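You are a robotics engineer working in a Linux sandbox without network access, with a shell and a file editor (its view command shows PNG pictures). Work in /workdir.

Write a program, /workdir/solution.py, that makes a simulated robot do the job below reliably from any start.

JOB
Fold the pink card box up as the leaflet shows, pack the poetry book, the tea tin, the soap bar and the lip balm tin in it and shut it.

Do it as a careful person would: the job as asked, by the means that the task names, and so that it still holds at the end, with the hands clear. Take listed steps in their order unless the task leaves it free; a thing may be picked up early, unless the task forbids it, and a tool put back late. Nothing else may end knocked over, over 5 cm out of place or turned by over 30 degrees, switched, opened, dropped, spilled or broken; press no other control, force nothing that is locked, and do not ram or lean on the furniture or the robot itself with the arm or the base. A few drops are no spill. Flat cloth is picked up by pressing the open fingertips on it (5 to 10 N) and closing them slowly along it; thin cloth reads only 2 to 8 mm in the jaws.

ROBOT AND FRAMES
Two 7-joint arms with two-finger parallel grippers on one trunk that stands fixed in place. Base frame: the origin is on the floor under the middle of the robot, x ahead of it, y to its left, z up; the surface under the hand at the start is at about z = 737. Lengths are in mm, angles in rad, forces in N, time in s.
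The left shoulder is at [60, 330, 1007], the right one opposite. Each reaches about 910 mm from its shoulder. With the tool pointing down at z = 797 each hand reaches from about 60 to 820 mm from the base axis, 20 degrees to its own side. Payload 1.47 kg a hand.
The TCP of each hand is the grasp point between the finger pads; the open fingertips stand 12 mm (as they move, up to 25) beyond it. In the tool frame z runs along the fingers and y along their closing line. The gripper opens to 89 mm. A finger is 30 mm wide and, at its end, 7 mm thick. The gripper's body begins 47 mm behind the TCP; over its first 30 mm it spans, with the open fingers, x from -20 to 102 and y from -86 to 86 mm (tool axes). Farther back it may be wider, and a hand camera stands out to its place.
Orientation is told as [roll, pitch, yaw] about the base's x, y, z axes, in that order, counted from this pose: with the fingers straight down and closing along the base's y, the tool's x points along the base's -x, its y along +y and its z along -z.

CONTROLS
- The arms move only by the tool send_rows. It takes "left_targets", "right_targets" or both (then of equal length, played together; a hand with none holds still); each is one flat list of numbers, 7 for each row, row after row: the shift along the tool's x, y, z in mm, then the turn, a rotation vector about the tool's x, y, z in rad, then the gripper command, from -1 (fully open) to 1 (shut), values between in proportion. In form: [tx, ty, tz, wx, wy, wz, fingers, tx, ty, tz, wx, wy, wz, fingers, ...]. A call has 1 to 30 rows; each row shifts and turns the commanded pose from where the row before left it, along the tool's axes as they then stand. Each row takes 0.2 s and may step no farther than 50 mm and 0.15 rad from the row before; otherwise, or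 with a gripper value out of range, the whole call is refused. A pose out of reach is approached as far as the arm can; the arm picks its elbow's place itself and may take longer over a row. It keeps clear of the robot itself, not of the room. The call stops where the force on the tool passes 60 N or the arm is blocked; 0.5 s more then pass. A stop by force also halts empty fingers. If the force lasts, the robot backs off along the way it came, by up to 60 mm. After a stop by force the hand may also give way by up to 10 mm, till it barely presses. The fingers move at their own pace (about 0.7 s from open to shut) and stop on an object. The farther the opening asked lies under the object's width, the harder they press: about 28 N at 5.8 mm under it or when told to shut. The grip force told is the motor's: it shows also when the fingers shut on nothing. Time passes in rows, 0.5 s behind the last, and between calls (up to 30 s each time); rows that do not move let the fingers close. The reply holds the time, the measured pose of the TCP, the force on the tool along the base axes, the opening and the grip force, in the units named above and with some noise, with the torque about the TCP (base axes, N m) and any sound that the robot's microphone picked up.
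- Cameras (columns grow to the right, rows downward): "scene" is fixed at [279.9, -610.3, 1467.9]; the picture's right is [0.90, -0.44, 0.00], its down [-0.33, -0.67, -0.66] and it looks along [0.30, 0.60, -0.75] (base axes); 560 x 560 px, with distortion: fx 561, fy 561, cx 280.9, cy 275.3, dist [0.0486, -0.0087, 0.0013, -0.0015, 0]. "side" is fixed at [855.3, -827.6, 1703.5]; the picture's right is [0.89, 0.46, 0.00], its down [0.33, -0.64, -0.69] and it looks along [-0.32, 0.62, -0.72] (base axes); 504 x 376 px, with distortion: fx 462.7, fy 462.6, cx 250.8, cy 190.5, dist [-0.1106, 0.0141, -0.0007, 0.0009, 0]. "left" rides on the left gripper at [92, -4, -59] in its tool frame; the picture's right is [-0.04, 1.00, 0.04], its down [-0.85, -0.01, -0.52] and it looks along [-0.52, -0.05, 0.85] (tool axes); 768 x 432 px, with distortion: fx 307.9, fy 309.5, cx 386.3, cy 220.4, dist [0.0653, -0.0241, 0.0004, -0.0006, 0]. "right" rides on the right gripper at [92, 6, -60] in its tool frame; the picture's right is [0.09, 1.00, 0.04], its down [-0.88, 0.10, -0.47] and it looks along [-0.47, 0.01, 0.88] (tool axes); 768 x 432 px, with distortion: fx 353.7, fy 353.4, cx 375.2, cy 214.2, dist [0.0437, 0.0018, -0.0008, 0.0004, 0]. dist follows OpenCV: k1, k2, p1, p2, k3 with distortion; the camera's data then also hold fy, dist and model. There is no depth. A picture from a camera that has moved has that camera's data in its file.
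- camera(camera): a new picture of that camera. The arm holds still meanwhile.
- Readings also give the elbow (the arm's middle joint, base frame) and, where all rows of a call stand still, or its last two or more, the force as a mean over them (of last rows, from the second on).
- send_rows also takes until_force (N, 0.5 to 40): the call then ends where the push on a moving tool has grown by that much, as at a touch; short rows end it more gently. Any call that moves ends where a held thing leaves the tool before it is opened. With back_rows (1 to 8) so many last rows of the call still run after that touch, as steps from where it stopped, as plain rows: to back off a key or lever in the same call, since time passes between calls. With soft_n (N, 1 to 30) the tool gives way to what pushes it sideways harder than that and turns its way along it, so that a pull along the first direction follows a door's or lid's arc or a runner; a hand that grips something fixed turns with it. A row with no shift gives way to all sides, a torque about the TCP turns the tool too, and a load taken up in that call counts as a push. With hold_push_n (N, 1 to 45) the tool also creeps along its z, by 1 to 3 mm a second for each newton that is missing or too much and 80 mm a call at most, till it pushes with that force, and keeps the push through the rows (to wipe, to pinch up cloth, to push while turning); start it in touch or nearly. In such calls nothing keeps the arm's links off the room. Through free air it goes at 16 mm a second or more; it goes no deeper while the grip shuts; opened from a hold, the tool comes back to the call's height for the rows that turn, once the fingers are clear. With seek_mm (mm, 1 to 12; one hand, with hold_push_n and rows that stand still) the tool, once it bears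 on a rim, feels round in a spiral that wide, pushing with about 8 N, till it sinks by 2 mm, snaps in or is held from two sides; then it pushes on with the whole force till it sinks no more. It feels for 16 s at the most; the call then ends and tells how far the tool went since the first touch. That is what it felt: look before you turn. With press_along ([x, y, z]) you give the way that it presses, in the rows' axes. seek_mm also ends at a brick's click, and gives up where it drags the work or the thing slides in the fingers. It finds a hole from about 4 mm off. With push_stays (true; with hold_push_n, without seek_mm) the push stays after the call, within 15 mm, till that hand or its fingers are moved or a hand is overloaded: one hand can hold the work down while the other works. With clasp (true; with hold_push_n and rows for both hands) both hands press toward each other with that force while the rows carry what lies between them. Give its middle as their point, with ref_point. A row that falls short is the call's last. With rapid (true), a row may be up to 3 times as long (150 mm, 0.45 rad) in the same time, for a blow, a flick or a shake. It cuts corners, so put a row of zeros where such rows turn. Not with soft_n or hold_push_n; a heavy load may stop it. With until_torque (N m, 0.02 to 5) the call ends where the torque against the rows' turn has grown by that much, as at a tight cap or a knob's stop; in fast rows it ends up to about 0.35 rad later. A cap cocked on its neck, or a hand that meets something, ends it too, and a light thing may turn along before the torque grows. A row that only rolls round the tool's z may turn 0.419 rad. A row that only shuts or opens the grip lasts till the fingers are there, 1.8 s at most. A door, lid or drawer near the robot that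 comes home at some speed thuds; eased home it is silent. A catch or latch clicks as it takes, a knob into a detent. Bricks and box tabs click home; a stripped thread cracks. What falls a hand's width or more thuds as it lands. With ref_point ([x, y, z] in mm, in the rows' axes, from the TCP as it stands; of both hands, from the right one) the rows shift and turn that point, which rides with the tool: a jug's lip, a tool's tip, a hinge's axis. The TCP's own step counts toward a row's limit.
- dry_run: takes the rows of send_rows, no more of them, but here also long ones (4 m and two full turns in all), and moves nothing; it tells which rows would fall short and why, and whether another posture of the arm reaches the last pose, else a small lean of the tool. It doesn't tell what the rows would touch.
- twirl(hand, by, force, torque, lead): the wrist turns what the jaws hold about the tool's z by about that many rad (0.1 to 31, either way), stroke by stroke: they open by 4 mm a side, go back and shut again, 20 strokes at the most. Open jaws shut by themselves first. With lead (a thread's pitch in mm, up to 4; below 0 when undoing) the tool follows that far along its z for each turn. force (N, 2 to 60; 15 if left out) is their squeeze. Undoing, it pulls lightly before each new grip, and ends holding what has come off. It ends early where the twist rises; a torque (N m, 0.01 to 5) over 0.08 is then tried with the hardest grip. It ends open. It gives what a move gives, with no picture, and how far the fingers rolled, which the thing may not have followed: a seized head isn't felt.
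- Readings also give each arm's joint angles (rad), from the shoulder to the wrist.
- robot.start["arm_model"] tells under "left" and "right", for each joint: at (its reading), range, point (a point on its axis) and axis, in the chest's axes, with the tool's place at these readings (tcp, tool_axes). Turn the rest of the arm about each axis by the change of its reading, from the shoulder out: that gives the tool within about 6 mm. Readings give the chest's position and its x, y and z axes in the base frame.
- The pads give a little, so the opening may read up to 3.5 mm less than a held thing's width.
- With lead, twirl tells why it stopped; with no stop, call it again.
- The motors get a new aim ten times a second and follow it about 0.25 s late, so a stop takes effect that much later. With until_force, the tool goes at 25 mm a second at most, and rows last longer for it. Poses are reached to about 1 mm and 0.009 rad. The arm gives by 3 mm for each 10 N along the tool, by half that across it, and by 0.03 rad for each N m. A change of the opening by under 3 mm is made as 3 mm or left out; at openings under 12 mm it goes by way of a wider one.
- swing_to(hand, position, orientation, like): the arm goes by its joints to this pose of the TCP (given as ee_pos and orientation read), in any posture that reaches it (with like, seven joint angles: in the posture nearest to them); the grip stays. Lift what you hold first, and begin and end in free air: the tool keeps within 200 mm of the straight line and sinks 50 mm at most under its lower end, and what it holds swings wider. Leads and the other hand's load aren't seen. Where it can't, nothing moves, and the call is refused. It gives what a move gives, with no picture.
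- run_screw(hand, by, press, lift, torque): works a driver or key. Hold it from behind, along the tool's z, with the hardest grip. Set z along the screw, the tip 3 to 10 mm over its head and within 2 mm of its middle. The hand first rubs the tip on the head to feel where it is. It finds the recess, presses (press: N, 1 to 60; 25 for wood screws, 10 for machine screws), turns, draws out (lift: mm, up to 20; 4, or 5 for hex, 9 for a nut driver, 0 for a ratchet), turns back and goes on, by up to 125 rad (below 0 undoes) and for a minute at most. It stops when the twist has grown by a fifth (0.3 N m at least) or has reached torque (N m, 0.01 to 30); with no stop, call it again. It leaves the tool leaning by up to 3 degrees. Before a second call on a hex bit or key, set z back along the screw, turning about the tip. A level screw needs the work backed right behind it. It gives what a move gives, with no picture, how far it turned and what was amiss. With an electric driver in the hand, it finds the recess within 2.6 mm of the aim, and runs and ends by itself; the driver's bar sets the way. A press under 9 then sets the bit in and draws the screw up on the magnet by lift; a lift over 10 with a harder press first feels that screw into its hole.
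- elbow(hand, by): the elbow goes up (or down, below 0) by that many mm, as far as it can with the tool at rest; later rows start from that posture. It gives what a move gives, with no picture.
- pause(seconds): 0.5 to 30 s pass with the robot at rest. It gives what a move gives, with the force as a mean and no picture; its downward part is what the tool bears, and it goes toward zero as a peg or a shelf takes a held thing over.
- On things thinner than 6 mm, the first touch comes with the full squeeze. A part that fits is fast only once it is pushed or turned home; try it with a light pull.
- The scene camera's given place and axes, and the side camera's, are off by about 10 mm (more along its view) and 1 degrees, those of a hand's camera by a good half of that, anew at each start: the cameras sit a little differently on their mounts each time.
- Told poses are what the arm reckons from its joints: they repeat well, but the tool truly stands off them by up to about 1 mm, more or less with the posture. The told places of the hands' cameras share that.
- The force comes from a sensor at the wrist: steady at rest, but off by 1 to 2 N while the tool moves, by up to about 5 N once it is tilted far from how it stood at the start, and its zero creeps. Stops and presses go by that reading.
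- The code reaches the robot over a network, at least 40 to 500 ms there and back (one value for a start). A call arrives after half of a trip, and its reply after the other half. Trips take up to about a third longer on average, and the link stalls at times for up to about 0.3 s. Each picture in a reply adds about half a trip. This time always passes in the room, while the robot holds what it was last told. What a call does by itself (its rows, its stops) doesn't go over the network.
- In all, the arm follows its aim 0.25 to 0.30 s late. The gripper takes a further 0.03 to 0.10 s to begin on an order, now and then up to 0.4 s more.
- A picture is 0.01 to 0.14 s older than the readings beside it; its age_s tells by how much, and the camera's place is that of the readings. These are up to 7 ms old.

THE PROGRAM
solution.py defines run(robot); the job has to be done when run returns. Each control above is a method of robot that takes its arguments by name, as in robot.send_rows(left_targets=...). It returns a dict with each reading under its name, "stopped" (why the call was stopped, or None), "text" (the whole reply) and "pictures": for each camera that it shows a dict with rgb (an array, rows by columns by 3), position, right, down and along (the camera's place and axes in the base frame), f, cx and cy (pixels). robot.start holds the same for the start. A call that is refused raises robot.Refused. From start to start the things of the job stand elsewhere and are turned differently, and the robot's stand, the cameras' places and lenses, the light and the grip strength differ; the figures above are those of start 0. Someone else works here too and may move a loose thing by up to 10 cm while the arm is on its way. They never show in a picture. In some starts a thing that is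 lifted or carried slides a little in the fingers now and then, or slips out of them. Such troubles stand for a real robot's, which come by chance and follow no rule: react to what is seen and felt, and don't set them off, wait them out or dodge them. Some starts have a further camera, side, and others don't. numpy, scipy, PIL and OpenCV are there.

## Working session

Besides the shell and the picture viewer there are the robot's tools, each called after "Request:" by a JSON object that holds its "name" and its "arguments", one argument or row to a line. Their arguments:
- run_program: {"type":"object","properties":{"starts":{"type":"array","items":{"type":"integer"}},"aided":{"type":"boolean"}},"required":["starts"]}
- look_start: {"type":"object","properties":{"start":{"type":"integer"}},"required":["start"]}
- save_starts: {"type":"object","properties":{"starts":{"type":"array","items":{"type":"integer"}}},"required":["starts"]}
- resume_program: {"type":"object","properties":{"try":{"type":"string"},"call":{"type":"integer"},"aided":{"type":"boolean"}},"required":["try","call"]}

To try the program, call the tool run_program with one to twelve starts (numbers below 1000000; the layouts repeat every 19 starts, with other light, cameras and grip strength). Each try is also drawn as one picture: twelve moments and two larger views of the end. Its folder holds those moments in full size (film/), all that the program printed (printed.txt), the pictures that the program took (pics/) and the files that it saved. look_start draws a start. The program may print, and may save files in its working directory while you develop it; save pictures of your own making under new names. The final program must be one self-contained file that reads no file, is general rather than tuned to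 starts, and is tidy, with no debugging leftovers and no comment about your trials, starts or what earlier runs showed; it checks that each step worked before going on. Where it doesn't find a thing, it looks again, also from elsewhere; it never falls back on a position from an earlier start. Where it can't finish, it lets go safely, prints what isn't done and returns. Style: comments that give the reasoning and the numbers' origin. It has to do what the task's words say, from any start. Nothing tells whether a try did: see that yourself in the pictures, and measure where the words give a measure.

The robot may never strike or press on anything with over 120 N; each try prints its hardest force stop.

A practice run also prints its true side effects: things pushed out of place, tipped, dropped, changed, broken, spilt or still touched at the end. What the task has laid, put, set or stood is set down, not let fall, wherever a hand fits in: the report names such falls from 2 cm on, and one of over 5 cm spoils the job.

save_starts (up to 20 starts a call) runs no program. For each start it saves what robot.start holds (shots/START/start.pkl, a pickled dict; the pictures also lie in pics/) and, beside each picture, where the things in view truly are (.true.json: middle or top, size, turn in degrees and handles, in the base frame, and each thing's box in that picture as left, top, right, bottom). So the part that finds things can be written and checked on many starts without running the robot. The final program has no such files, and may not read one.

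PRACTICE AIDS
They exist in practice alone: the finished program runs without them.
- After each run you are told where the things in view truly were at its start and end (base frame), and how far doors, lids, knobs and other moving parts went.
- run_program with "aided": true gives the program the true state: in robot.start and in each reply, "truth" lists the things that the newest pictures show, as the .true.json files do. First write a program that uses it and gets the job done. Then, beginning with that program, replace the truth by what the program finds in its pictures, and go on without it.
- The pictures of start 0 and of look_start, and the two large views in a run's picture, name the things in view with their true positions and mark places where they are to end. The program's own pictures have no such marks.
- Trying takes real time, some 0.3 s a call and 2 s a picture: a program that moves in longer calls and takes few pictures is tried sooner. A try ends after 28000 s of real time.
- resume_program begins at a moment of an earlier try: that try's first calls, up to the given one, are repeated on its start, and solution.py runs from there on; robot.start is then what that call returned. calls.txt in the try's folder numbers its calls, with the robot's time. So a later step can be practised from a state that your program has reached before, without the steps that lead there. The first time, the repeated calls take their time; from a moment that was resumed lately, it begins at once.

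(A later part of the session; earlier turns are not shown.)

View /tmp/v.png

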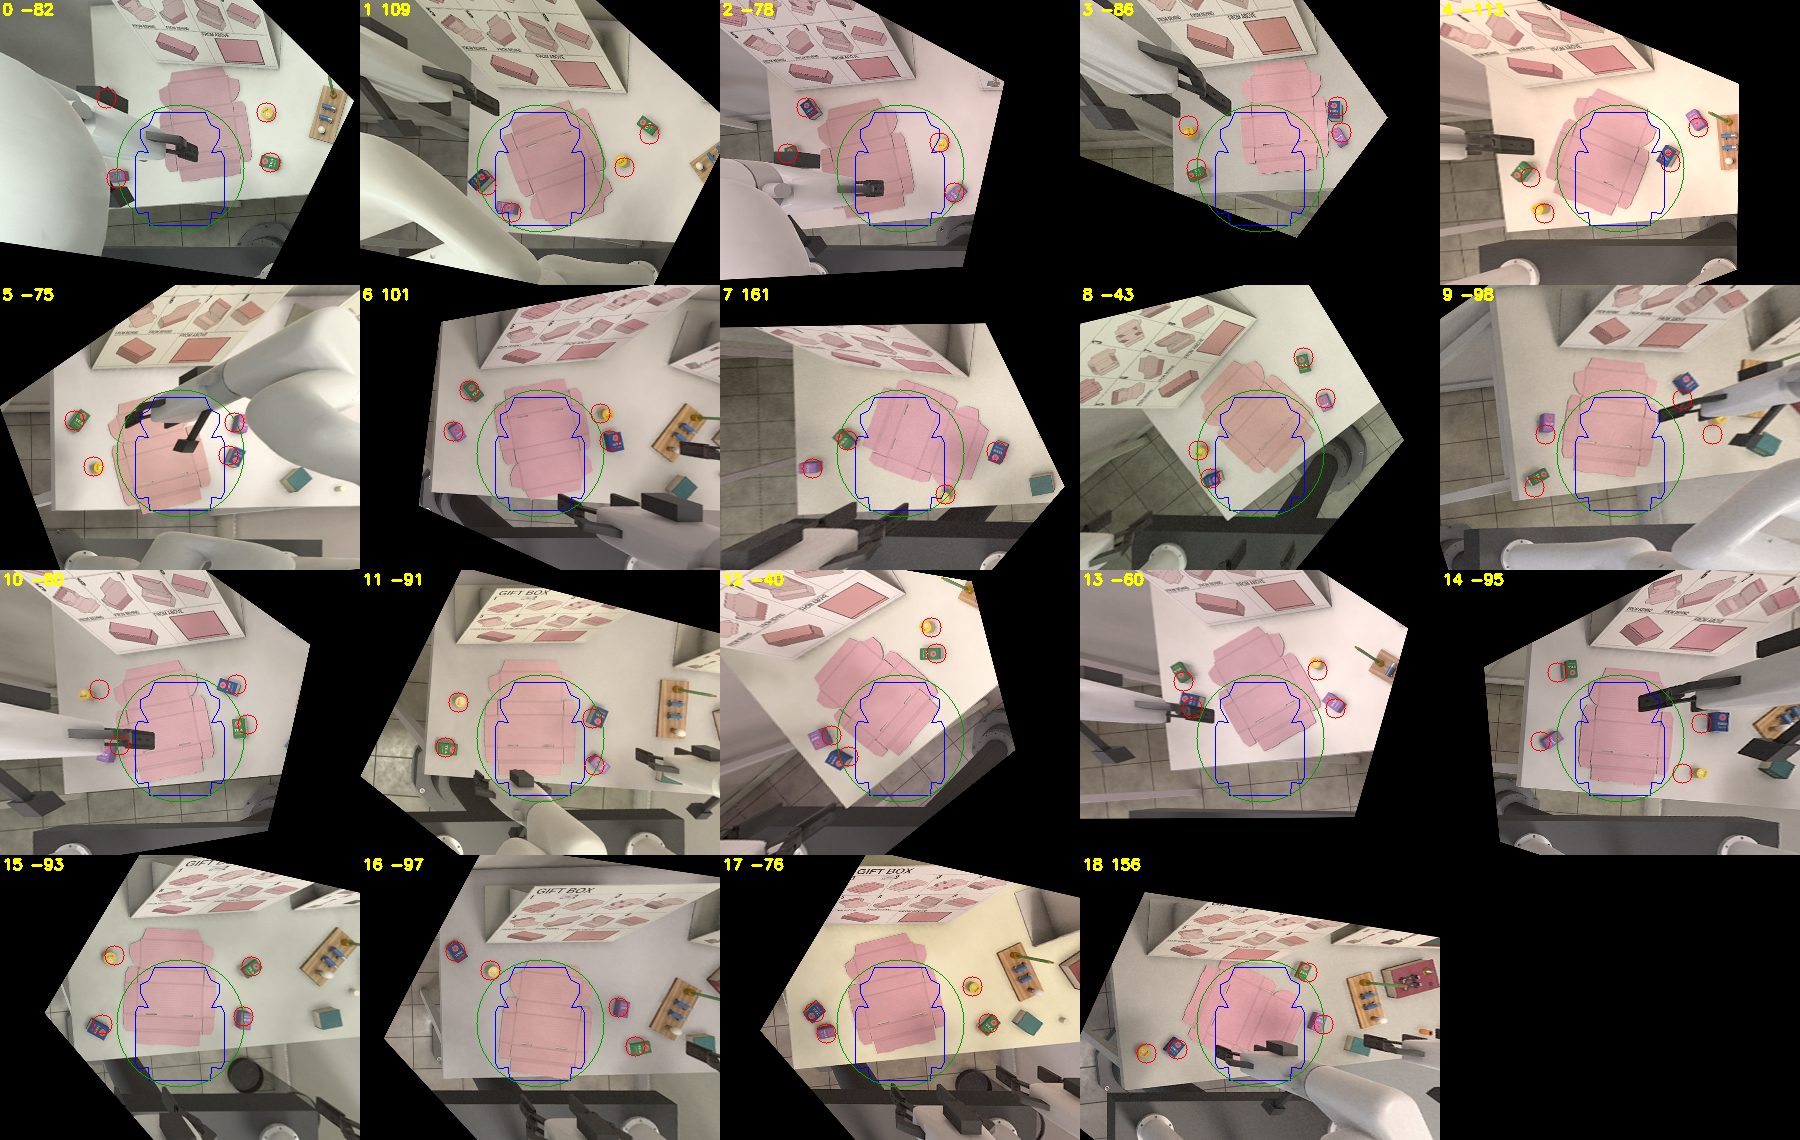

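```bash
cd /workdir && ls -la . src dev
```

```text
.:
total 72
drwxr-xr-x  8 agent agent  4096 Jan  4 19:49 .
drwxr-xr-x 22 root  root   4096 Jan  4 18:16 ..
drwxr-xr-x  2 agent agent  4096 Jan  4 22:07 dev
drwxr-xr-x  2 agent agent  4096 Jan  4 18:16 pics
drwxr-xr-x 41 agent agent  4096 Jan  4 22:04 runs
drwxr-xr-x 21 agent agent  4096 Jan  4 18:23 shots
-rw-r--r--  1 agent agent 32026 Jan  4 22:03 solution.py
drwxr-xr-x  2 agent agent  4096 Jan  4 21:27 src
drwxr-xr-x  3 agent agent  4096 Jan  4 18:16 start0

dev:
total 12548
drwxr-xr-x 2 agent agent    4096 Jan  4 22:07 .
drwxr-xr-x 8 agent agent    4096 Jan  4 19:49 ..
-rw-r--r-- 1 agent agent   17667 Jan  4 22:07 40_fold_v1.py
-rwxr-xr-x 1 agent agent     291 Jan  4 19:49 build.sh
-rw-r--r-- 1 agent agent    3998 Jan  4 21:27 dbg.py
-rw-r--r-- 1 agent agent     117 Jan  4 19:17 e1.py
-rw-r--r-- 1 agent agent     624 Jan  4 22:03 e2.py
-rw-r--r-- 1 agent agent     792 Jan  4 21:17 e3.py
-rw-r--r-- 1 agent agent     167 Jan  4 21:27 e4.py
-rw-r--r-- 1 agent agent    1643 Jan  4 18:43 e_spring.py
-rwxr-xr-x 1 agent agent     446 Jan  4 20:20 last.sh
-rw-r--r-- 1 agent agent  754895 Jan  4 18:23 leaf0.png
-rw-r--r-- 1 agent agent    4763 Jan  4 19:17 lib0.py
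-rw-r--r-- 1 agent agent    7736 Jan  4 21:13 p1.py
-rw-r--r-- 1 agent agent 2718347 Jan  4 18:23 scenes0.png
-rw-r--r-- 1 agent agent 2816830 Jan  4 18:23 scenes1.png
-rw-r--r-- 1 agent agent 2656558 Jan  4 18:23 scenes2.png
-rw-r--r-- 1 agent agent    2866 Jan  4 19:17 steps.py
-rw-r--r-- 1 agent agent    1126 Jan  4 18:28 util.py
-rw-r--r-- 1 agent agent 1889118 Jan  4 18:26 v1.png
-rw-r--r-- 1 agent agent 1916119 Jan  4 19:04 v2.png

src:
total 44
drwxr-xr-x 2 agent agent  4096 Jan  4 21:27 .
drwxr-xr-x 8 agent agent  4096 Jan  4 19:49 ..
-rw-r--r-- 1 agent agent   181 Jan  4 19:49 00_head.py
-rw-r--r-- 1 agent agent  9389 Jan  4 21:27 10_motion.py
-rw-r--r-- 1 agent agent 17667 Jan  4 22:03 40_fold.py
```

```bash
cd /workdir && cat src/00_head.py src/10_motion.py
```

```text
"""Fold the pink card box, pack the four gifts in it and shut it."""
from collections import namedtuple

import cv2
import numpy as np
from scipy.spatial.transform import Rotation

# ----------------------------------------------------------------------------
# Geometry and motion
# ----------------------------------------------------------------------------

HANDS = ('left', 'right')
OPEN = 88.7                          # widest opening of a gripper
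TOOL_DOWN = np.diag([-1., 1., -1.])  # the tool's axes at orientation [0, 0, 0]
WRIST_BACK = 247                     # wrist centre behind the TCP, from the arm model
# The arm is a spring. Besides the give that is told for the tool, each joint gives
# (rad for each N m, fitted to the gap between commanded and measured poses under load).
JOINT_GIVE = np.array([.6, 1, 1.4, 1.25, 2.2, 1.5, 0]) * 1e-3

Pose = namedtuple('Pose', 'pos rot width')


class Unfinished(Exception):
    """A step could not be made to work."""


def sind(deg):
    return np.sin(np.radians(deg))


def cosd(deg):
    return np.cos(np.radians(deg))


def wrap(deg, period=360):
    return (deg + period / 2) % period - period / 2


def unit(deg):
    return np.array([cosd(deg), sind(deg)])


def bearing(vec):
    return np.degrees(np.arctan2(vec[1], vec[0]))


def turn(vec_deg):
    return Rotation.from_rotvec(np.radians(vec_deg)).as_matrix()


def tip_length(width):
    """Fingertips beyond the TCP: they swing on 55 mm links, 12 mm open to 25 mm shut."""
    return np.sqrt(55 ** 2 - (width / 2 - 8.9) ** 2) - 30.04


class Frame:
    """Axes (u, v, h) on the table top: u at `yaw` degrees, h upward."""

    def __init__(self, origin, yaw):
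        self.origin = np.array(origin, float)
        self.yaw = float(wrap(yaw))
        self.axes = turn([0, 0, yaw])

    def base(self, local):
        return self.origin + np.asarray(local, float) @ self.axes.T

    def local(self, point):
        return (np.asarray(point, float) - self.origin) @ self.axes

    def pose(self, tip, heading=90, lean=(0, 0), width=0, pad=None):
        """The tool pose that puts the fingertips at `tip`.

        heading: where the hand's camera stands out to, in degrees from u.
        lean: degrees by which the hand's top leans toward u and toward v.
        pad: if given, `tip` means the inner edge of the finger on that side.
        """
        rot = turn([-lean[1], lean[0], 0]) @ turn([0, 0, heading - 180]) @ TOOL_DOWN
        side = 0 if pad is None else np.sign(rot[:2, 1] @ pad) * width / 2
        tcp = np.asarray(tip, float) - rot @ [0, side, tip_length(width)]
        return Pose(self.base(tcp), self.axes @ rot, width)


class Arms:
    """Moves the hands through absolute poses.

    Rows are relative to the commanded pose, which is never told, so it is kept
    here and set from the readings after a stop and whenever a hand is free.
    """

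    def __init__(self, robot):
        self.robot = robot
        self.reply = robot.start
        self.model = robot.start.get('arm_model')
        self.model = self.model or dbg.model  #D
        if 'left_ee_pos' not in self.reply: self.reply = robot.pause(seconds=.5)  #D
        self.aim = {hand: self.measured(hand) for hand in HANDS}

    def measured(self, hand):
        rot = Rotation.from_euler('xyz', self.reply[hand + '_orientation']).as_matrix()
        return Pose(np.array(self.reply[hand + '_ee_pos'], float), rot @ TOOL_DOWN,
                    self.reply[hand + '_width'])

    def tip(self, hand):
        pos, rot, width = self.measured(hand)
        return pos + rot[:, 2] * tip_length(width)

    def force(self, hand):
        return np.array(self.reply[hand + '_ft_force'], float)

    def resync(self, hand):
        self.aim[hand] = self.measured(hand)._replace(width=self.aim[hand].width)

    def miss(self, hand, pose):
        """How far the hand is from `pose`, in mm; a turn counts at a 100 mm radius."""
        now = self.measured(hand)
        angle = Rotation.from_matrix(now.rot.T @ pose.rot).magnitude()
        return max(np.linalg.norm(now.pos - pose.pos), 100 * angle)

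    def _jacobian(self, hand):
        """Shift (m) and turn of the TCP for a turn of each joint, as the arm stands."""
        model = self.model[hand]
        tcp = self.measured(hand).pos - self.reply['chest position']
        angles = np.subtract(self.reply[hand + '_joint angles'], model['at'])
        rot, shift, columns = np.eye(3), np.zeros(3), []
        for axis, point, angle in zip(model['axis'], model['point'], angles):
            axis, point = rot @ axis, rot @ point + shift
            columns.append([*np.cross(axis, tcp - point) / 1000, *axis])
            spin = turn(axis * np.degrees(angle))
            rot, shift = spin @ rot, spin @ (shift - point) + point
        return np.transpose(columns)

    def braced(self, hand, pose, force):
        """The pose to command so that the hand stands at `pose` with `force` on its tips."""
        along = pose.rot[:, 2]
        torque = np.cross(along * tip_length(pose.width), force) / 1000
        jacobian = self._jacobian(hand)
        give = jacobian @ (JOINT_GIVE * (jacobian.T @ [*force, *torque]))
        shift = 1000 * give[:3] + .18 * force + .08 * along * (along @ force)
        twist = give[3:] + .03 * torque
        return Pose(pose.pos - shift, turn(-np.degrees(twist)) @ pose.rot, pose.width)

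    def wait(self, seconds):
        self.reply = self.robot.pause(seconds=seconds)

    def _sample(self, paths, step, spin):
        """Cut the paths into rows, so that the hands reach their waypoints together."""
        paths = {hand: [path] if isinstance(path, Pose) else list(path)
                 for hand, path in paths.items()}
        chains = {hand: [self.aim[hand]] for hand in paths}
        for k in range(max(map(len, paths.values()))):
            legs, count = {}, 1
            for hand, path in paths.items():
                a, b = chains[hand][-1], path[min(k, len(path) - 1)]
                swing = Rotation.from_matrix(a.rot.T @ b.rot).as_rotvec(degrees=True)
                legs[hand] = a, b, swing
                count = max(count, np.linalg.norm(b.pos - a.pos) / step,
                            np.linalg.norm(swing) / spin)
            shares = np.linspace(0, 1, int(np.ceil(count)) + 1)[1:]
            for hand, (a, b, swing) in legs.items():
                chains[hand] += [Pose(a.pos + f * (b.pos - a.pos), a.rot @ turn(f * swing), b.width)
                                 for f in shares]
        return {hand: chain[1:] for hand, chain in chains.items()}

    def _rows(self, hand, poses):
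        rows, a = [], self.aim[hand]
        for b in poses:
            rows += [*(a.rot.T @ (b.pos - a.pos)),
                     *Rotation.from_matrix(a.rot.T @ b.rot).as_rotvec(),
                     1 - 2 * np.clip(b.width / OPEN, 0, 1)]
            a = b
        return [float(x) for x in rows]

    def move(self, paths, step=40, spin=7.5, settle=0, **options):
        """Go through {hand: poses} at `step` mm and `spin` degrees a row; False if stopped."""
        chains = {hand: chain + chain[-1:] * settle
                  for hand, chain in self._sample(paths, step, spin).items()}
        for first in range(0, len(next(iter(chains.values()))), 30):
            part = {hand: chain[first:first + 30] for hand, chain in chains.items()}
            targets = {hand + '_targets': self._rows(hand, poses) for hand, poses in part.items()}
            self.reply = self.robot.send_rows(**targets, **options)
            for hand, poses in part.items():
                self.aim[hand] = poses[-1]
            if self.reply['stopped']:
                for hand in HANDS:
                    self.resync(hand)
                return False
            if 'out of reach' in self.reply['text']:
                for hand in part:
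                    self.resync(hand)
                return False
        return True

    def _swing(self, hand, goal):
        """Waypoints to `goal` that roll the way round that joint 7 has room for."""
        pos, rot, _ = self.aim[hand]
        sign = 1 if hand == 'left' else -1
        axis = np.cross(rot[:, 2], goal.rot[:, 2])
        sine = max(np.linalg.norm(axis), 1e-9)
        tilt = axis / sine * np.degrees(np.arctan2(sine, rot[:, 2] @ goal.rot[:, 2]))
        roll = Rotation.from_matrix((turn(tilt) @ rot).T @ goal.rot).as_rotvec(degrees=True)[2]

        def azimuth(p, r):
            return bearing((p - WRIST_BACK * r[:, 2])[:2] - [60, 330 * sign])

        joint = (np.degrees(self.reply[hand + '_joint angles'][6])
                 - sign * (azimuth(goal.pos, goal.rot) - azimuth(pos, rot)))
        roll = min((roll, roll + 360, roll - 360), key=lambda a: abs(joint - sign * a))
        return [Pose(pos + f * (goal.pos - pos), turn(f * tilt) @ rot @ turn([0, 0, f * roll]),
                     goal.width) for f in (.25, .5, .75, 1)]

    def fly(self, goals, step=40):
        """Go through free air to {hand: pose}; False if a hand does not get there."""
        for _ in range(3):
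            self.move({hand: self._swing(hand, goal) if self.miss(hand, goal) > 100 else goal
                       for hand, goal in goals.items()}, step)
            goals = {hand: goal for hand, goal in goals.items() if self.miss(hand, goal) > 2}
            if not goals:
                return True
            dbg.log('  fly miss', {h: round(self.miss(h, g), 1) for h, g in goals.items()})  #D
            self.wait(.5)
            for hand in goals:
                self.resync(hand)
        return False
```

```bash
cd /workdir && cat src/40_fold.py
```

```text
# ----------------------------------------------------------------------------
# Folding
# ----------------------------------------------------------------------------

# The box's frame: u to its right, v toward the lid, h up, from the floor's middle on
# the table. Creases lie in the middle of the card's thickness.
CARD = 3
SIDE_U, WALL_V, EAR_V, WALL = 106.5, 54.2, 51, 43
WING_U, WING_V, WING = 103.5, 158.5, 29.5
LID, FLAP_V, FLAP = 98.4, 195.4, 35
PAD_OPENING = 32  # a finger is stiffest against a push on its pad when nearly shut
SIGN = {'left': -1, 'right': 1}  # the side of the box, along u, that a hand works on
OTHER = {'left': 'right', 'right': 'left'}
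OUTWARD = {'left': 180, 'right': 0}


class Folder:
    """Folds the blank: one hand pins it to the table, the other one bends a panel."""

    def __init__(self, arms, box):
        self.arms, self.box = arms, box
        self.pins = {}

    def work(self, hand, poses, loads=None, **options):
        """Move a hand through poses, braced for the loads (u, v, h) that it is to bear.

        A pinning hand is braced for the same loads the other way, as the table is
        too slippery to take them.
        """
        arms = self.arms
        poses = [poses] if isinstance(poses, Pose) else poses
        loads = np.broadcast_to(0 if loads is None else loads, (len(poses), 3)) @ self.box.axes.T
        paths = {pinner: [arms.braced(pinner, pose, np.array([*-load[:2], press])) for load in loads]
                 for pinner, (pose, press) in self.pins.items()}
        paths[hand] = [arms.braced(hand, pose, load) for pose, load in zip(poses, loads)]
        for _ in range(4):
            if arms.move(paths, **options):
                return
            # Card springing off a finger is taken for a dropped thing: go on from there.
            if 'held thing' not in str(arms.reply['stopped']):
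                break
            done = np.argmin([arms.miss(hand, pose) for pose in paths[hand]])
            paths = {name: path[done:] for name, path in paths.items()}
        dbg.show(self, 'STOP', *HANDS)  #D
        raise Unfinished(f"the {hand} hand was stopped: {arms.reply['stopped'] or 'out of reach'}")

    def fly(self, goals):
        if not self.arms.fly(goals):
            raise Unfinished('a hand does not reach its place')

    def press(self, hand, uv, heading, lean, force, top=CARD):
        """Come down with the shut fingers on a surface at height `top`, slowly."""
        rot = self.box.pose([0, 0, 0], heading, lean).rot
        low = top + 15 * abs(rot[2, 0]) + 7 * abs(rot[2, 1])  # a corner of the tips leads
        near, touch = (self.box.pose([*uv, low + h], heading, lean) for h in (6, 0))
        self.work(hand, near, step=20)
        self.work(hand, [touch, touch], [[0, 0, 0], [0, 0, force]], step=3, settle=1)
        dbg.show(self, 'press', hand)  #D
        if self.arms.force(hand)[2] < force / 2:
            raise Unfinished('the card is not where the hand presses')
        return touch

    def pin(self, hand, uv, heading=90, lean=(0, 0), meanwhile=None, force=30):
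        above = self.box.pose([*uv, 80], heading, lean)
        self.fly({hand: above, **({OTHER[hand]: meanwhile} if meanwhile else {})})
        self.pins[hand] = self.press(hand, uv, heading, lean, force), force

    def withdraw(self, *hands, height=90):
        """Take the load off pinning hands, then lift the hands straight up."""
        for hand in hands:
            if hand in self.pins:
                self.work(hand, self.pins.pop(hand)[0], step=6)
        goals = {}
        for hand in hands:
            rise = max(height - self.box.local(self.arms.tip(hand))[2], 0)
            goals[hand] = self.arms.aim[hand]._replace(pos=self.arms.aim[hand].pos + [0, 0, rise])
        self.fly(goals)

    def pad(self, crease, out, heading):
        """Poses for a finger's pad that faces a crease from the direction `out`."""
        def pose(reach, h, lean=8):
            tip = [*(crease + reach * unit(out)), h]
            return self.box.pose(tip, heading, lean * unit(out), PAD_OPENING, unit(out))
        return pose

    def prise(self, hand, pad, out, length, stiff, angle=50):
        """Bend up a panel that lies flat, so that a finger gets under it afterwards.

        No finger fits under flat card. So the pad's lower edge pushes on the card's
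        edge, toward the crease, and takes it up by friction. `stiff` is the force
        that bends the panel; with a friction of about 0.8, 7 N more is ample.
        """
        arms = self.arms
        way = np.array([*unit(out), 0])
        up = np.array([0, 0, 1])
        for push in stiff + np.array([7, 10, 13]):
            self.fly({hand: pad(length + 7, 12)})
            unloaded = arms.force(hand)
            self.work(hand, [pad(length + 7, 0), pad(length, 0), pad(length, 0)],
                      [4 * up, 4 * up + 2 * way, 4 * up + push * way], step=3)
            dbg.show(self, 'in', hand)  #D
            arc = np.linspace(5, angle, 6)
            radial = np.outer(cosd(arc), way) + np.outer(sind(arc), up)
            rising = np.outer(-sind(arc), way) + np.outer(cosd(arc), up)
            self.work(hand, [pad(length * cosd(a), 1 + length * sind(a)) for a in arc],
                      push * radial - stiff * np.minimum(arc / 16, 1)[:, None] * rising,
                      step=4, settle=1)
            dbg.show(self, 'lifted', hand)  #D
            held = (arms.force(hand) - unloaded) @ self.box.axes @ radial[-1] > push / 3
            self.work(hand, pad(length + 4, length * sind(angle)), step=8)
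            dbg.show(self, 'released')  #D
            if held:
                return
        raise Unfinished('a panel does not come up from the table')

    def overfold(self, hand, crease, out, heading, length, stiff, angle):
        """Push a raised panel over to `angle` and keep it there till the crease has set."""
        pad = self.pad(crease, out, heading)

        def at(a):
            # The pad bears on the panel's edge with 9 mm to spare, later on its face.
            lean = np.interp(a, [15, 50, 90, 140], [8, 14, 14, 0])
            radial = np.array([cosd(a), sind(a)])
            edge = length * radial + CARD / 2 * np.array([sind(a), 1 - cosd(a)])
            reach, h = edge - 9 * (unit(90 - lean) if a < 90 - lean else radial)
            return pad(reach, max(h, 3), lean)

        arc = np.linspace(15, angle, 12)
        loads = [stiff * np.array([*(sind(a) * unit(out)), min(-cosd(a), 1) * (a > 90)]) for a in arc]
        self.work(hand, [pad(length + 4, .7 * length), pad(length + 4, 10)], step=12)
        self.work(hand, pad(length + 4, 3), step=4)
        self.work(hand, [at(a) for a in arc], loads, step=6)
        self.arms.wait(6)
        dbg.show(self, 'over', hand)  #D
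        self.work(hand, [at(a) for a in np.linspace(angle, .5 * angle, 4)] + [pad(.8 * length, 70)], step=12)
        dbg.show(self, 'rest')  #D

    def side(self, hand):
        """Card springs back by 40 % of its bend, so a side goes far over to stay upright."""
        k, out = SIGN[hand], OUTWARD[hand]
        crease = np.array([k * SIDE_U, 0])
        pad = self.pad(crease, out, 90)
        self.pin(OTHER[hand], (-55 * k, 0), lean=(-12 * k, 0), meanwhile=pad(WALL + 7, 80))
        self.prise(hand, pad, out, WALL, 2.7)
        self.overfold(hand, crease, out, 90, WALL, 2.7, 158)

    def ears(self, hand):
        """Sweep both ears of a side inward with the shut fingers, and as far over.

        The fingers push low down, where they do not lever the side outward again.
        """
        k, heading = SIGN[hand], OUTWARD[hand]
        for end, length in (-1, 54), (1, 48.6):
            def at(a, h=7):
                # The fingers, 30 by 26 mm, just touch the ear near its tip.
                clear = 15 * abs(cosd(a)) + 13 * abs(sind(a)) + CARD / 2
                u, v = (length - 8) * unit(90 + a) + clear * unit(a)
                return self.box.pose([k * (SIDE_U + u), end * (EAR_V + v), h], heading, (-3 * k, 0))

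            # Folding the side over has bent its ears outward by up to 45 degrees.
            self.fly({hand: at(-58, 70)})
            self.work(hand, at(-58, 14), step=20)
            self.work(hand, [at(a) for a in np.linspace(-55, 158, 15)], step=8)
            self.arms.wait(3)
            dbg.show(self, 'ear', hand)  #D
            self.work(hand, [at(a) for a in (135, 110, 90, 72)] + [at(72, 70)], step=14)
            dbg.show(self, 'rest')  #D

    def front_wall(self, hand):
        """Raise the front wall, with the inner wall still standing on top of it."""
        k, heading = SIGN[hand], OUTWARD[hand]
        # Friction first kinks the strip at its double crease, 47 mm from the edge;
        # the push is nearly in line with the pin, so the blank does not turn.
        self.prise(hand, self.pad(np.array([-20 * k, -99]), 270, heading), 270, 47, 4.5)
        pad = self.pad(np.array([18 * k, -WALL_V]), 270, heading)
        self.work(hand, [pad(100, 25), pad(100, 10)], step=12)
        self.work(hand, pad(100, 3), step=4)
        self.work(hand, [pad(*p) for p in ((84, 3), (80, 13), (76, 25), (69, 38), (58, 52))], step=5)
        dbg.show(self, 'second', hand)  #D
        self.work(hand, [pad(*p, 10) for p in ((38, 65), (15, 74), (-8, 76), (-19, 75))], step=8)
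        self.arms.wait(2)
        dbg.show(self, 'step4', hand)  #D
        self.work(hand, [pad(10, 74, 10), pad(40, 66, 15), pad(60, 66, 15), pad(60, 100, 15)], step=15)
        dbg.show(self, 'rest')  #D

    def roll(self, hand):
        """Roll the inner wall over the ears and keep it down by pinning the floor before it."""
        k, heading = SIGN[hand], OUTWARD[hand]

        def at(wall, bend, press=5, beyond=0):
            """The fingers on the inner wall, `bend` degrees on from a front wall at `wall`."""
            slope = wall + bend - 90
            lean = np.interp(slope, [-40, 0, 110, 170], [-30, -15, -15, 5])
            along, normal = unit(90 - slope), unit(180 - slope)
            corners = np.array([(7, 0), (-7, 0), (-13, 7), (13, 7)]) @ turn([0, 0, lean])[:2, :2]
            point = (np.array([-WALL_V, CARD / 2]) + WALL * unit(180 - wall)
                     + 7 * unit(180 - wall - min(.7 * bend, 90))
                     + (np.interp(slope, [0, 45, 90, 180], [24, 31, 33, 36]) + beyond) * along
                     + (CARD / 2 + max(-corners @ normal)) * normal)
            give = press * normal * ([1.3, .5] if press > 0 else 1)
            return self.box.pose([22 * k, *(point - give)], heading, (0, lean))

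        self.fly({hand: at(50, 22, -20, 45)})
        self.work(hand, at(50, 22, -20))
        for way in ([(50, 22, 0), (62, 26, 1), (76, 32, 2)], [(84, 40, 3), (85, 50), (85, 65)], [(85, 80), (85, 95)],
                    [(86, 110)], [(87, 125)], [(88, 140)], [(89, 155), (90, 166)]):
            self.work(hand, [at(*p) for p in way], step=6)
            dbg.show(self, f'roll{way[-1]}', hand)  #D
        self.pins[hand] = self.press(hand, (22 * k, -23), heading, (8 * k, 0), 20), 20

    def latch(self, hand):
        """Pinch the double wall flat, which runs the tabs into their slots, and press them home."""
        k, heading = SIGN[hand], OUTWARD[hand]

        def at(width, h, outside=-57):
            return self.box.pose([60 * k, outside + max(width, 10) / 2, h], heading, (14 * k, 0), width)

        self.fly({hand: at(50, 75, -66)})
        self.work(hand, at(50, 15, -66), step=12)
        self.work(hand, [at(50, 9, -66)] + [at(width, 9) for width in (36, 28, 22, 16, 10, 0)], step=3, settle=3)
        dbg.show(self, 'pinch', hand)  #D
        self.work(hand, at(26, 9, -64), settle=3)
        self.work(hand, at(26, 62, -64), step=14)
        self.work(hand, at(0, 62, -56), settle=3)
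        self.press(hand, (60 * k, -50), heading, (14 * k, 0), 28, WALL + CARD)

    def on_side(self, hand, tilt, width, off=0):
        """The pose for gripping a side wall with the tray tipped up about its back crease."""
        front, up = np.array([38, 22.5]) + off * unit(48)
        v, h = front * unit(180 - tilt) + up * unit(90 - tilt)
        return self.box.pose([SIGN[hand] * SIDE_U, WALL_V + v, CARD / 2 + h], 90, (0, min(tilt, 88) - 42), width)

    def back_wall(self, hand):
        """Fold the back crease by tipping the tray up while the lid stays on the table.

        The crease springs back to about 45 degrees, where the box rests on its lid.
        That leaves the lid's wings and flap flat, to be folded like the sides.
        """
        k = SIGN[hand]
        self.pin(OTHER[hand], (-50 * k, WING_V), 90, (-12 * k, 9), self.on_side(hand, 0, 30, 75))
        self.work(hand, self.on_side(hand, 0, 30), step=14)
        self.work(hand, self.on_side(hand, 0, 0), settle=3)
        dbg.show(self, 'grip', hand)  #D
        for arc in ((10, 20), (30, 40), (50, 60), (70, 80), (87, 92)):
            self.work(hand, [self.on_side(hand, a, 0) for a in arc],
                      [[0, *7 * unit(210 - a)] for a in arc], step=5, spin=4, settle=1)
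            dbg.show(self, f'a{arc} T{np.array(self.arms.reply[hand+"_wrist_torque"])@self.box.axes}', hand)  #D
        self.arms.wait(6)
        self.work(hand, [self.on_side(hand, a, 0) for a in (80, 65, 50)], step=5, spin=4)
        self.work(hand, self.on_side(hand, 50, 30), settle=3)
        self.work(hand, self.on_side(hand, 50, 30, 85), step=20)
        dbg.show(self, 'rest')  #D

    def wing(self, hand):
        out = OUTWARD[hand]
        crease = np.array([SIGN[hand] * WING_U, WING_V])
        pad = self.pad(crease, out, 90)
        self.fly({hand: pad(WING + 7, 120)})
        self.prise(hand, pad, out, WING, 3)
        self.overfold(hand, crease, out, 90, WING, 3.5, 165)

    def flap(self, hand):
        k, heading = SIGN[hand], OUTWARD[hand]
        pad = self.pad(np.array([10 * k, FLAP_V]), 90, heading)
        self.fly({hand: pad(FLAP + 7, 70)})
        self.prise(hand, pad, 90, FLAP, 5.5)
        self.overfold(hand, np.array([55 * k, FLAP_V]), 90, heading, FLAP, 7, 178)

    def tray_down(self, hand):
        """Tip the box from its lid back onto its floor."""
        self.fly({hand: self.on_side(hand, 45, 36, 85)})
        self.work(hand, self.on_side(hand, 45, 36), step=16)
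        self.work(hand, self.on_side(hand, 45, 0), settle=3)
        self.work(hand, [self.on_side(hand, a, 0) for a in (30, 15, 0)], step=5, spin=4, settle=1)
        dbg.show(self, 'down', hand)  #D
        self.work(hand, self.on_side(hand, 0, 30), settle=3)
        self.work(hand, self.on_side(hand, 0, 30, 85), step=20)
        dbg.show(self, 'rest')  #D

    def shut(self, hand):
        k, front = SIGN[hand], OTHER[hand]
        hinge = np.array([WALL_V, WALL + CARD / 2])

        def behind(wall, below, off=0):
            """The fingers' front edge on the lid's top corner, `below` their tips."""
            v, h = (FLAP_V - WALL_V) * unit(wall) + [WALL_V + 17 + off, CARD / 2] - below * unit(80)
            return self.box.pose([30 * k, v, h], 90, (0, 10))

        def on_lid(slope, reach, lean):
            """The tips' front edge on the lid, `reach` from its hinge, with the back wall upright."""
            v, h = hinge + reach * unit(180 - slope) + CARD / 2 * unit(90 - slope) + 15 * unit(-lean)
            return self.box.pose([30 * k, v, h], 90, (0, lean))

        def on_flap(slope, bend, off=0):
            """The tips' rear edge on the flap, 22 mm from its crease."""
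            way = 180 - slope + bend
            v, h = hinge + LID * unit(180 - slope) + 22 * unit(way) + (CARD / 2 + off) * unit(way - 90)
            return self.box.pose([-20 * k, *([v, h] - 15 * unit(8))], 270, (0, -8))

        rim = (-20 * k, -66)
        self.fly({hand: behind(44, -60, 15), front: self.box.pose([*rim, 90], 270, (0, -21))})
        self.pins[front] = self.press(front, rim, 270, (0, -21), 28, WALL + CARD - 9.3), 28
        self.work(hand, behind(44, 35, 15), step=20)
        self.work(hand, [behind(*a) for a in ((44, 35), (60, 30), (80, 26), (98, 24))], step=10)
        dbg.show(self, 'up', *HANDS)  #D
        for a in ((75, 72, 12), (66, 52, 16), (57, 34, 20), (48, 22, 25), (36, 22, 25)):
            self.work(hand, on_lid(*a), [0, *130 / a[1] * unit(115 - a[0])], step=6, settle=1)
            dbg.show(self, f'{a}', hand)  #D
        self.work(hand, on_lid(33, 22, 33), [0, 1, 20], step=4, settle=1)
        dbg.show(self, 'pinned', hand)  #D
        touch = self.pins.pop(front)[0]
        self.pins[hand] = on_lid(33, 22, 33), 20
        self.work(front, [touch, self.box.pose([-20 * k, -72, 50], 270, (0, -21))], step=6)
        self.work(front, [self.box.pose([-20 * k, -105, 70], 270, (0, -15))], step=20)
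        self.pins[hand] = on_lid(25, 22, 25), 20
        self.work(front, [self.box.pose([-20 * k, -105, 105], 270, (0, -8)), on_flap(25, 45, 18)], step=15, settle=1)
        dbg.show(self, 'before', *HANDS)  #D
        for a in ((25, 50), (25, 70), (25, 90), (24, 109), (21, 109), (18, 107), (15, 105)):
            self.pins[hand] = on_lid(a[0], 22, a[0]), 20
            self.work(front, on_flap(*a), [0, *np.interp(a[1], [45, 95], [0, 6]) * unit(90 - a[0] + a[1])], step=4, settle=1)
            dbg.show(self, f'{a}', *HANDS)  #D
        self.pins[hand] = on_lid(10, 22, 10), 25
        self.work(front, on_flap(15, 105, 15), step=6)
        dbg.show(self, 'off', *HANDS)  #D
        self.work(front, [self.box.pose([-20 * k, -72, 85], 270, (0, -8)), self.box.pose([-75 * k, -36, 85], 270, (-15 * k, -8))], step=20)
        dbg.show(self, 'over', *HANDS)  #D
        self.press(front, (-75 * k, -36), 270, (-15 * k, -8), 12, WALL + CARD)
```

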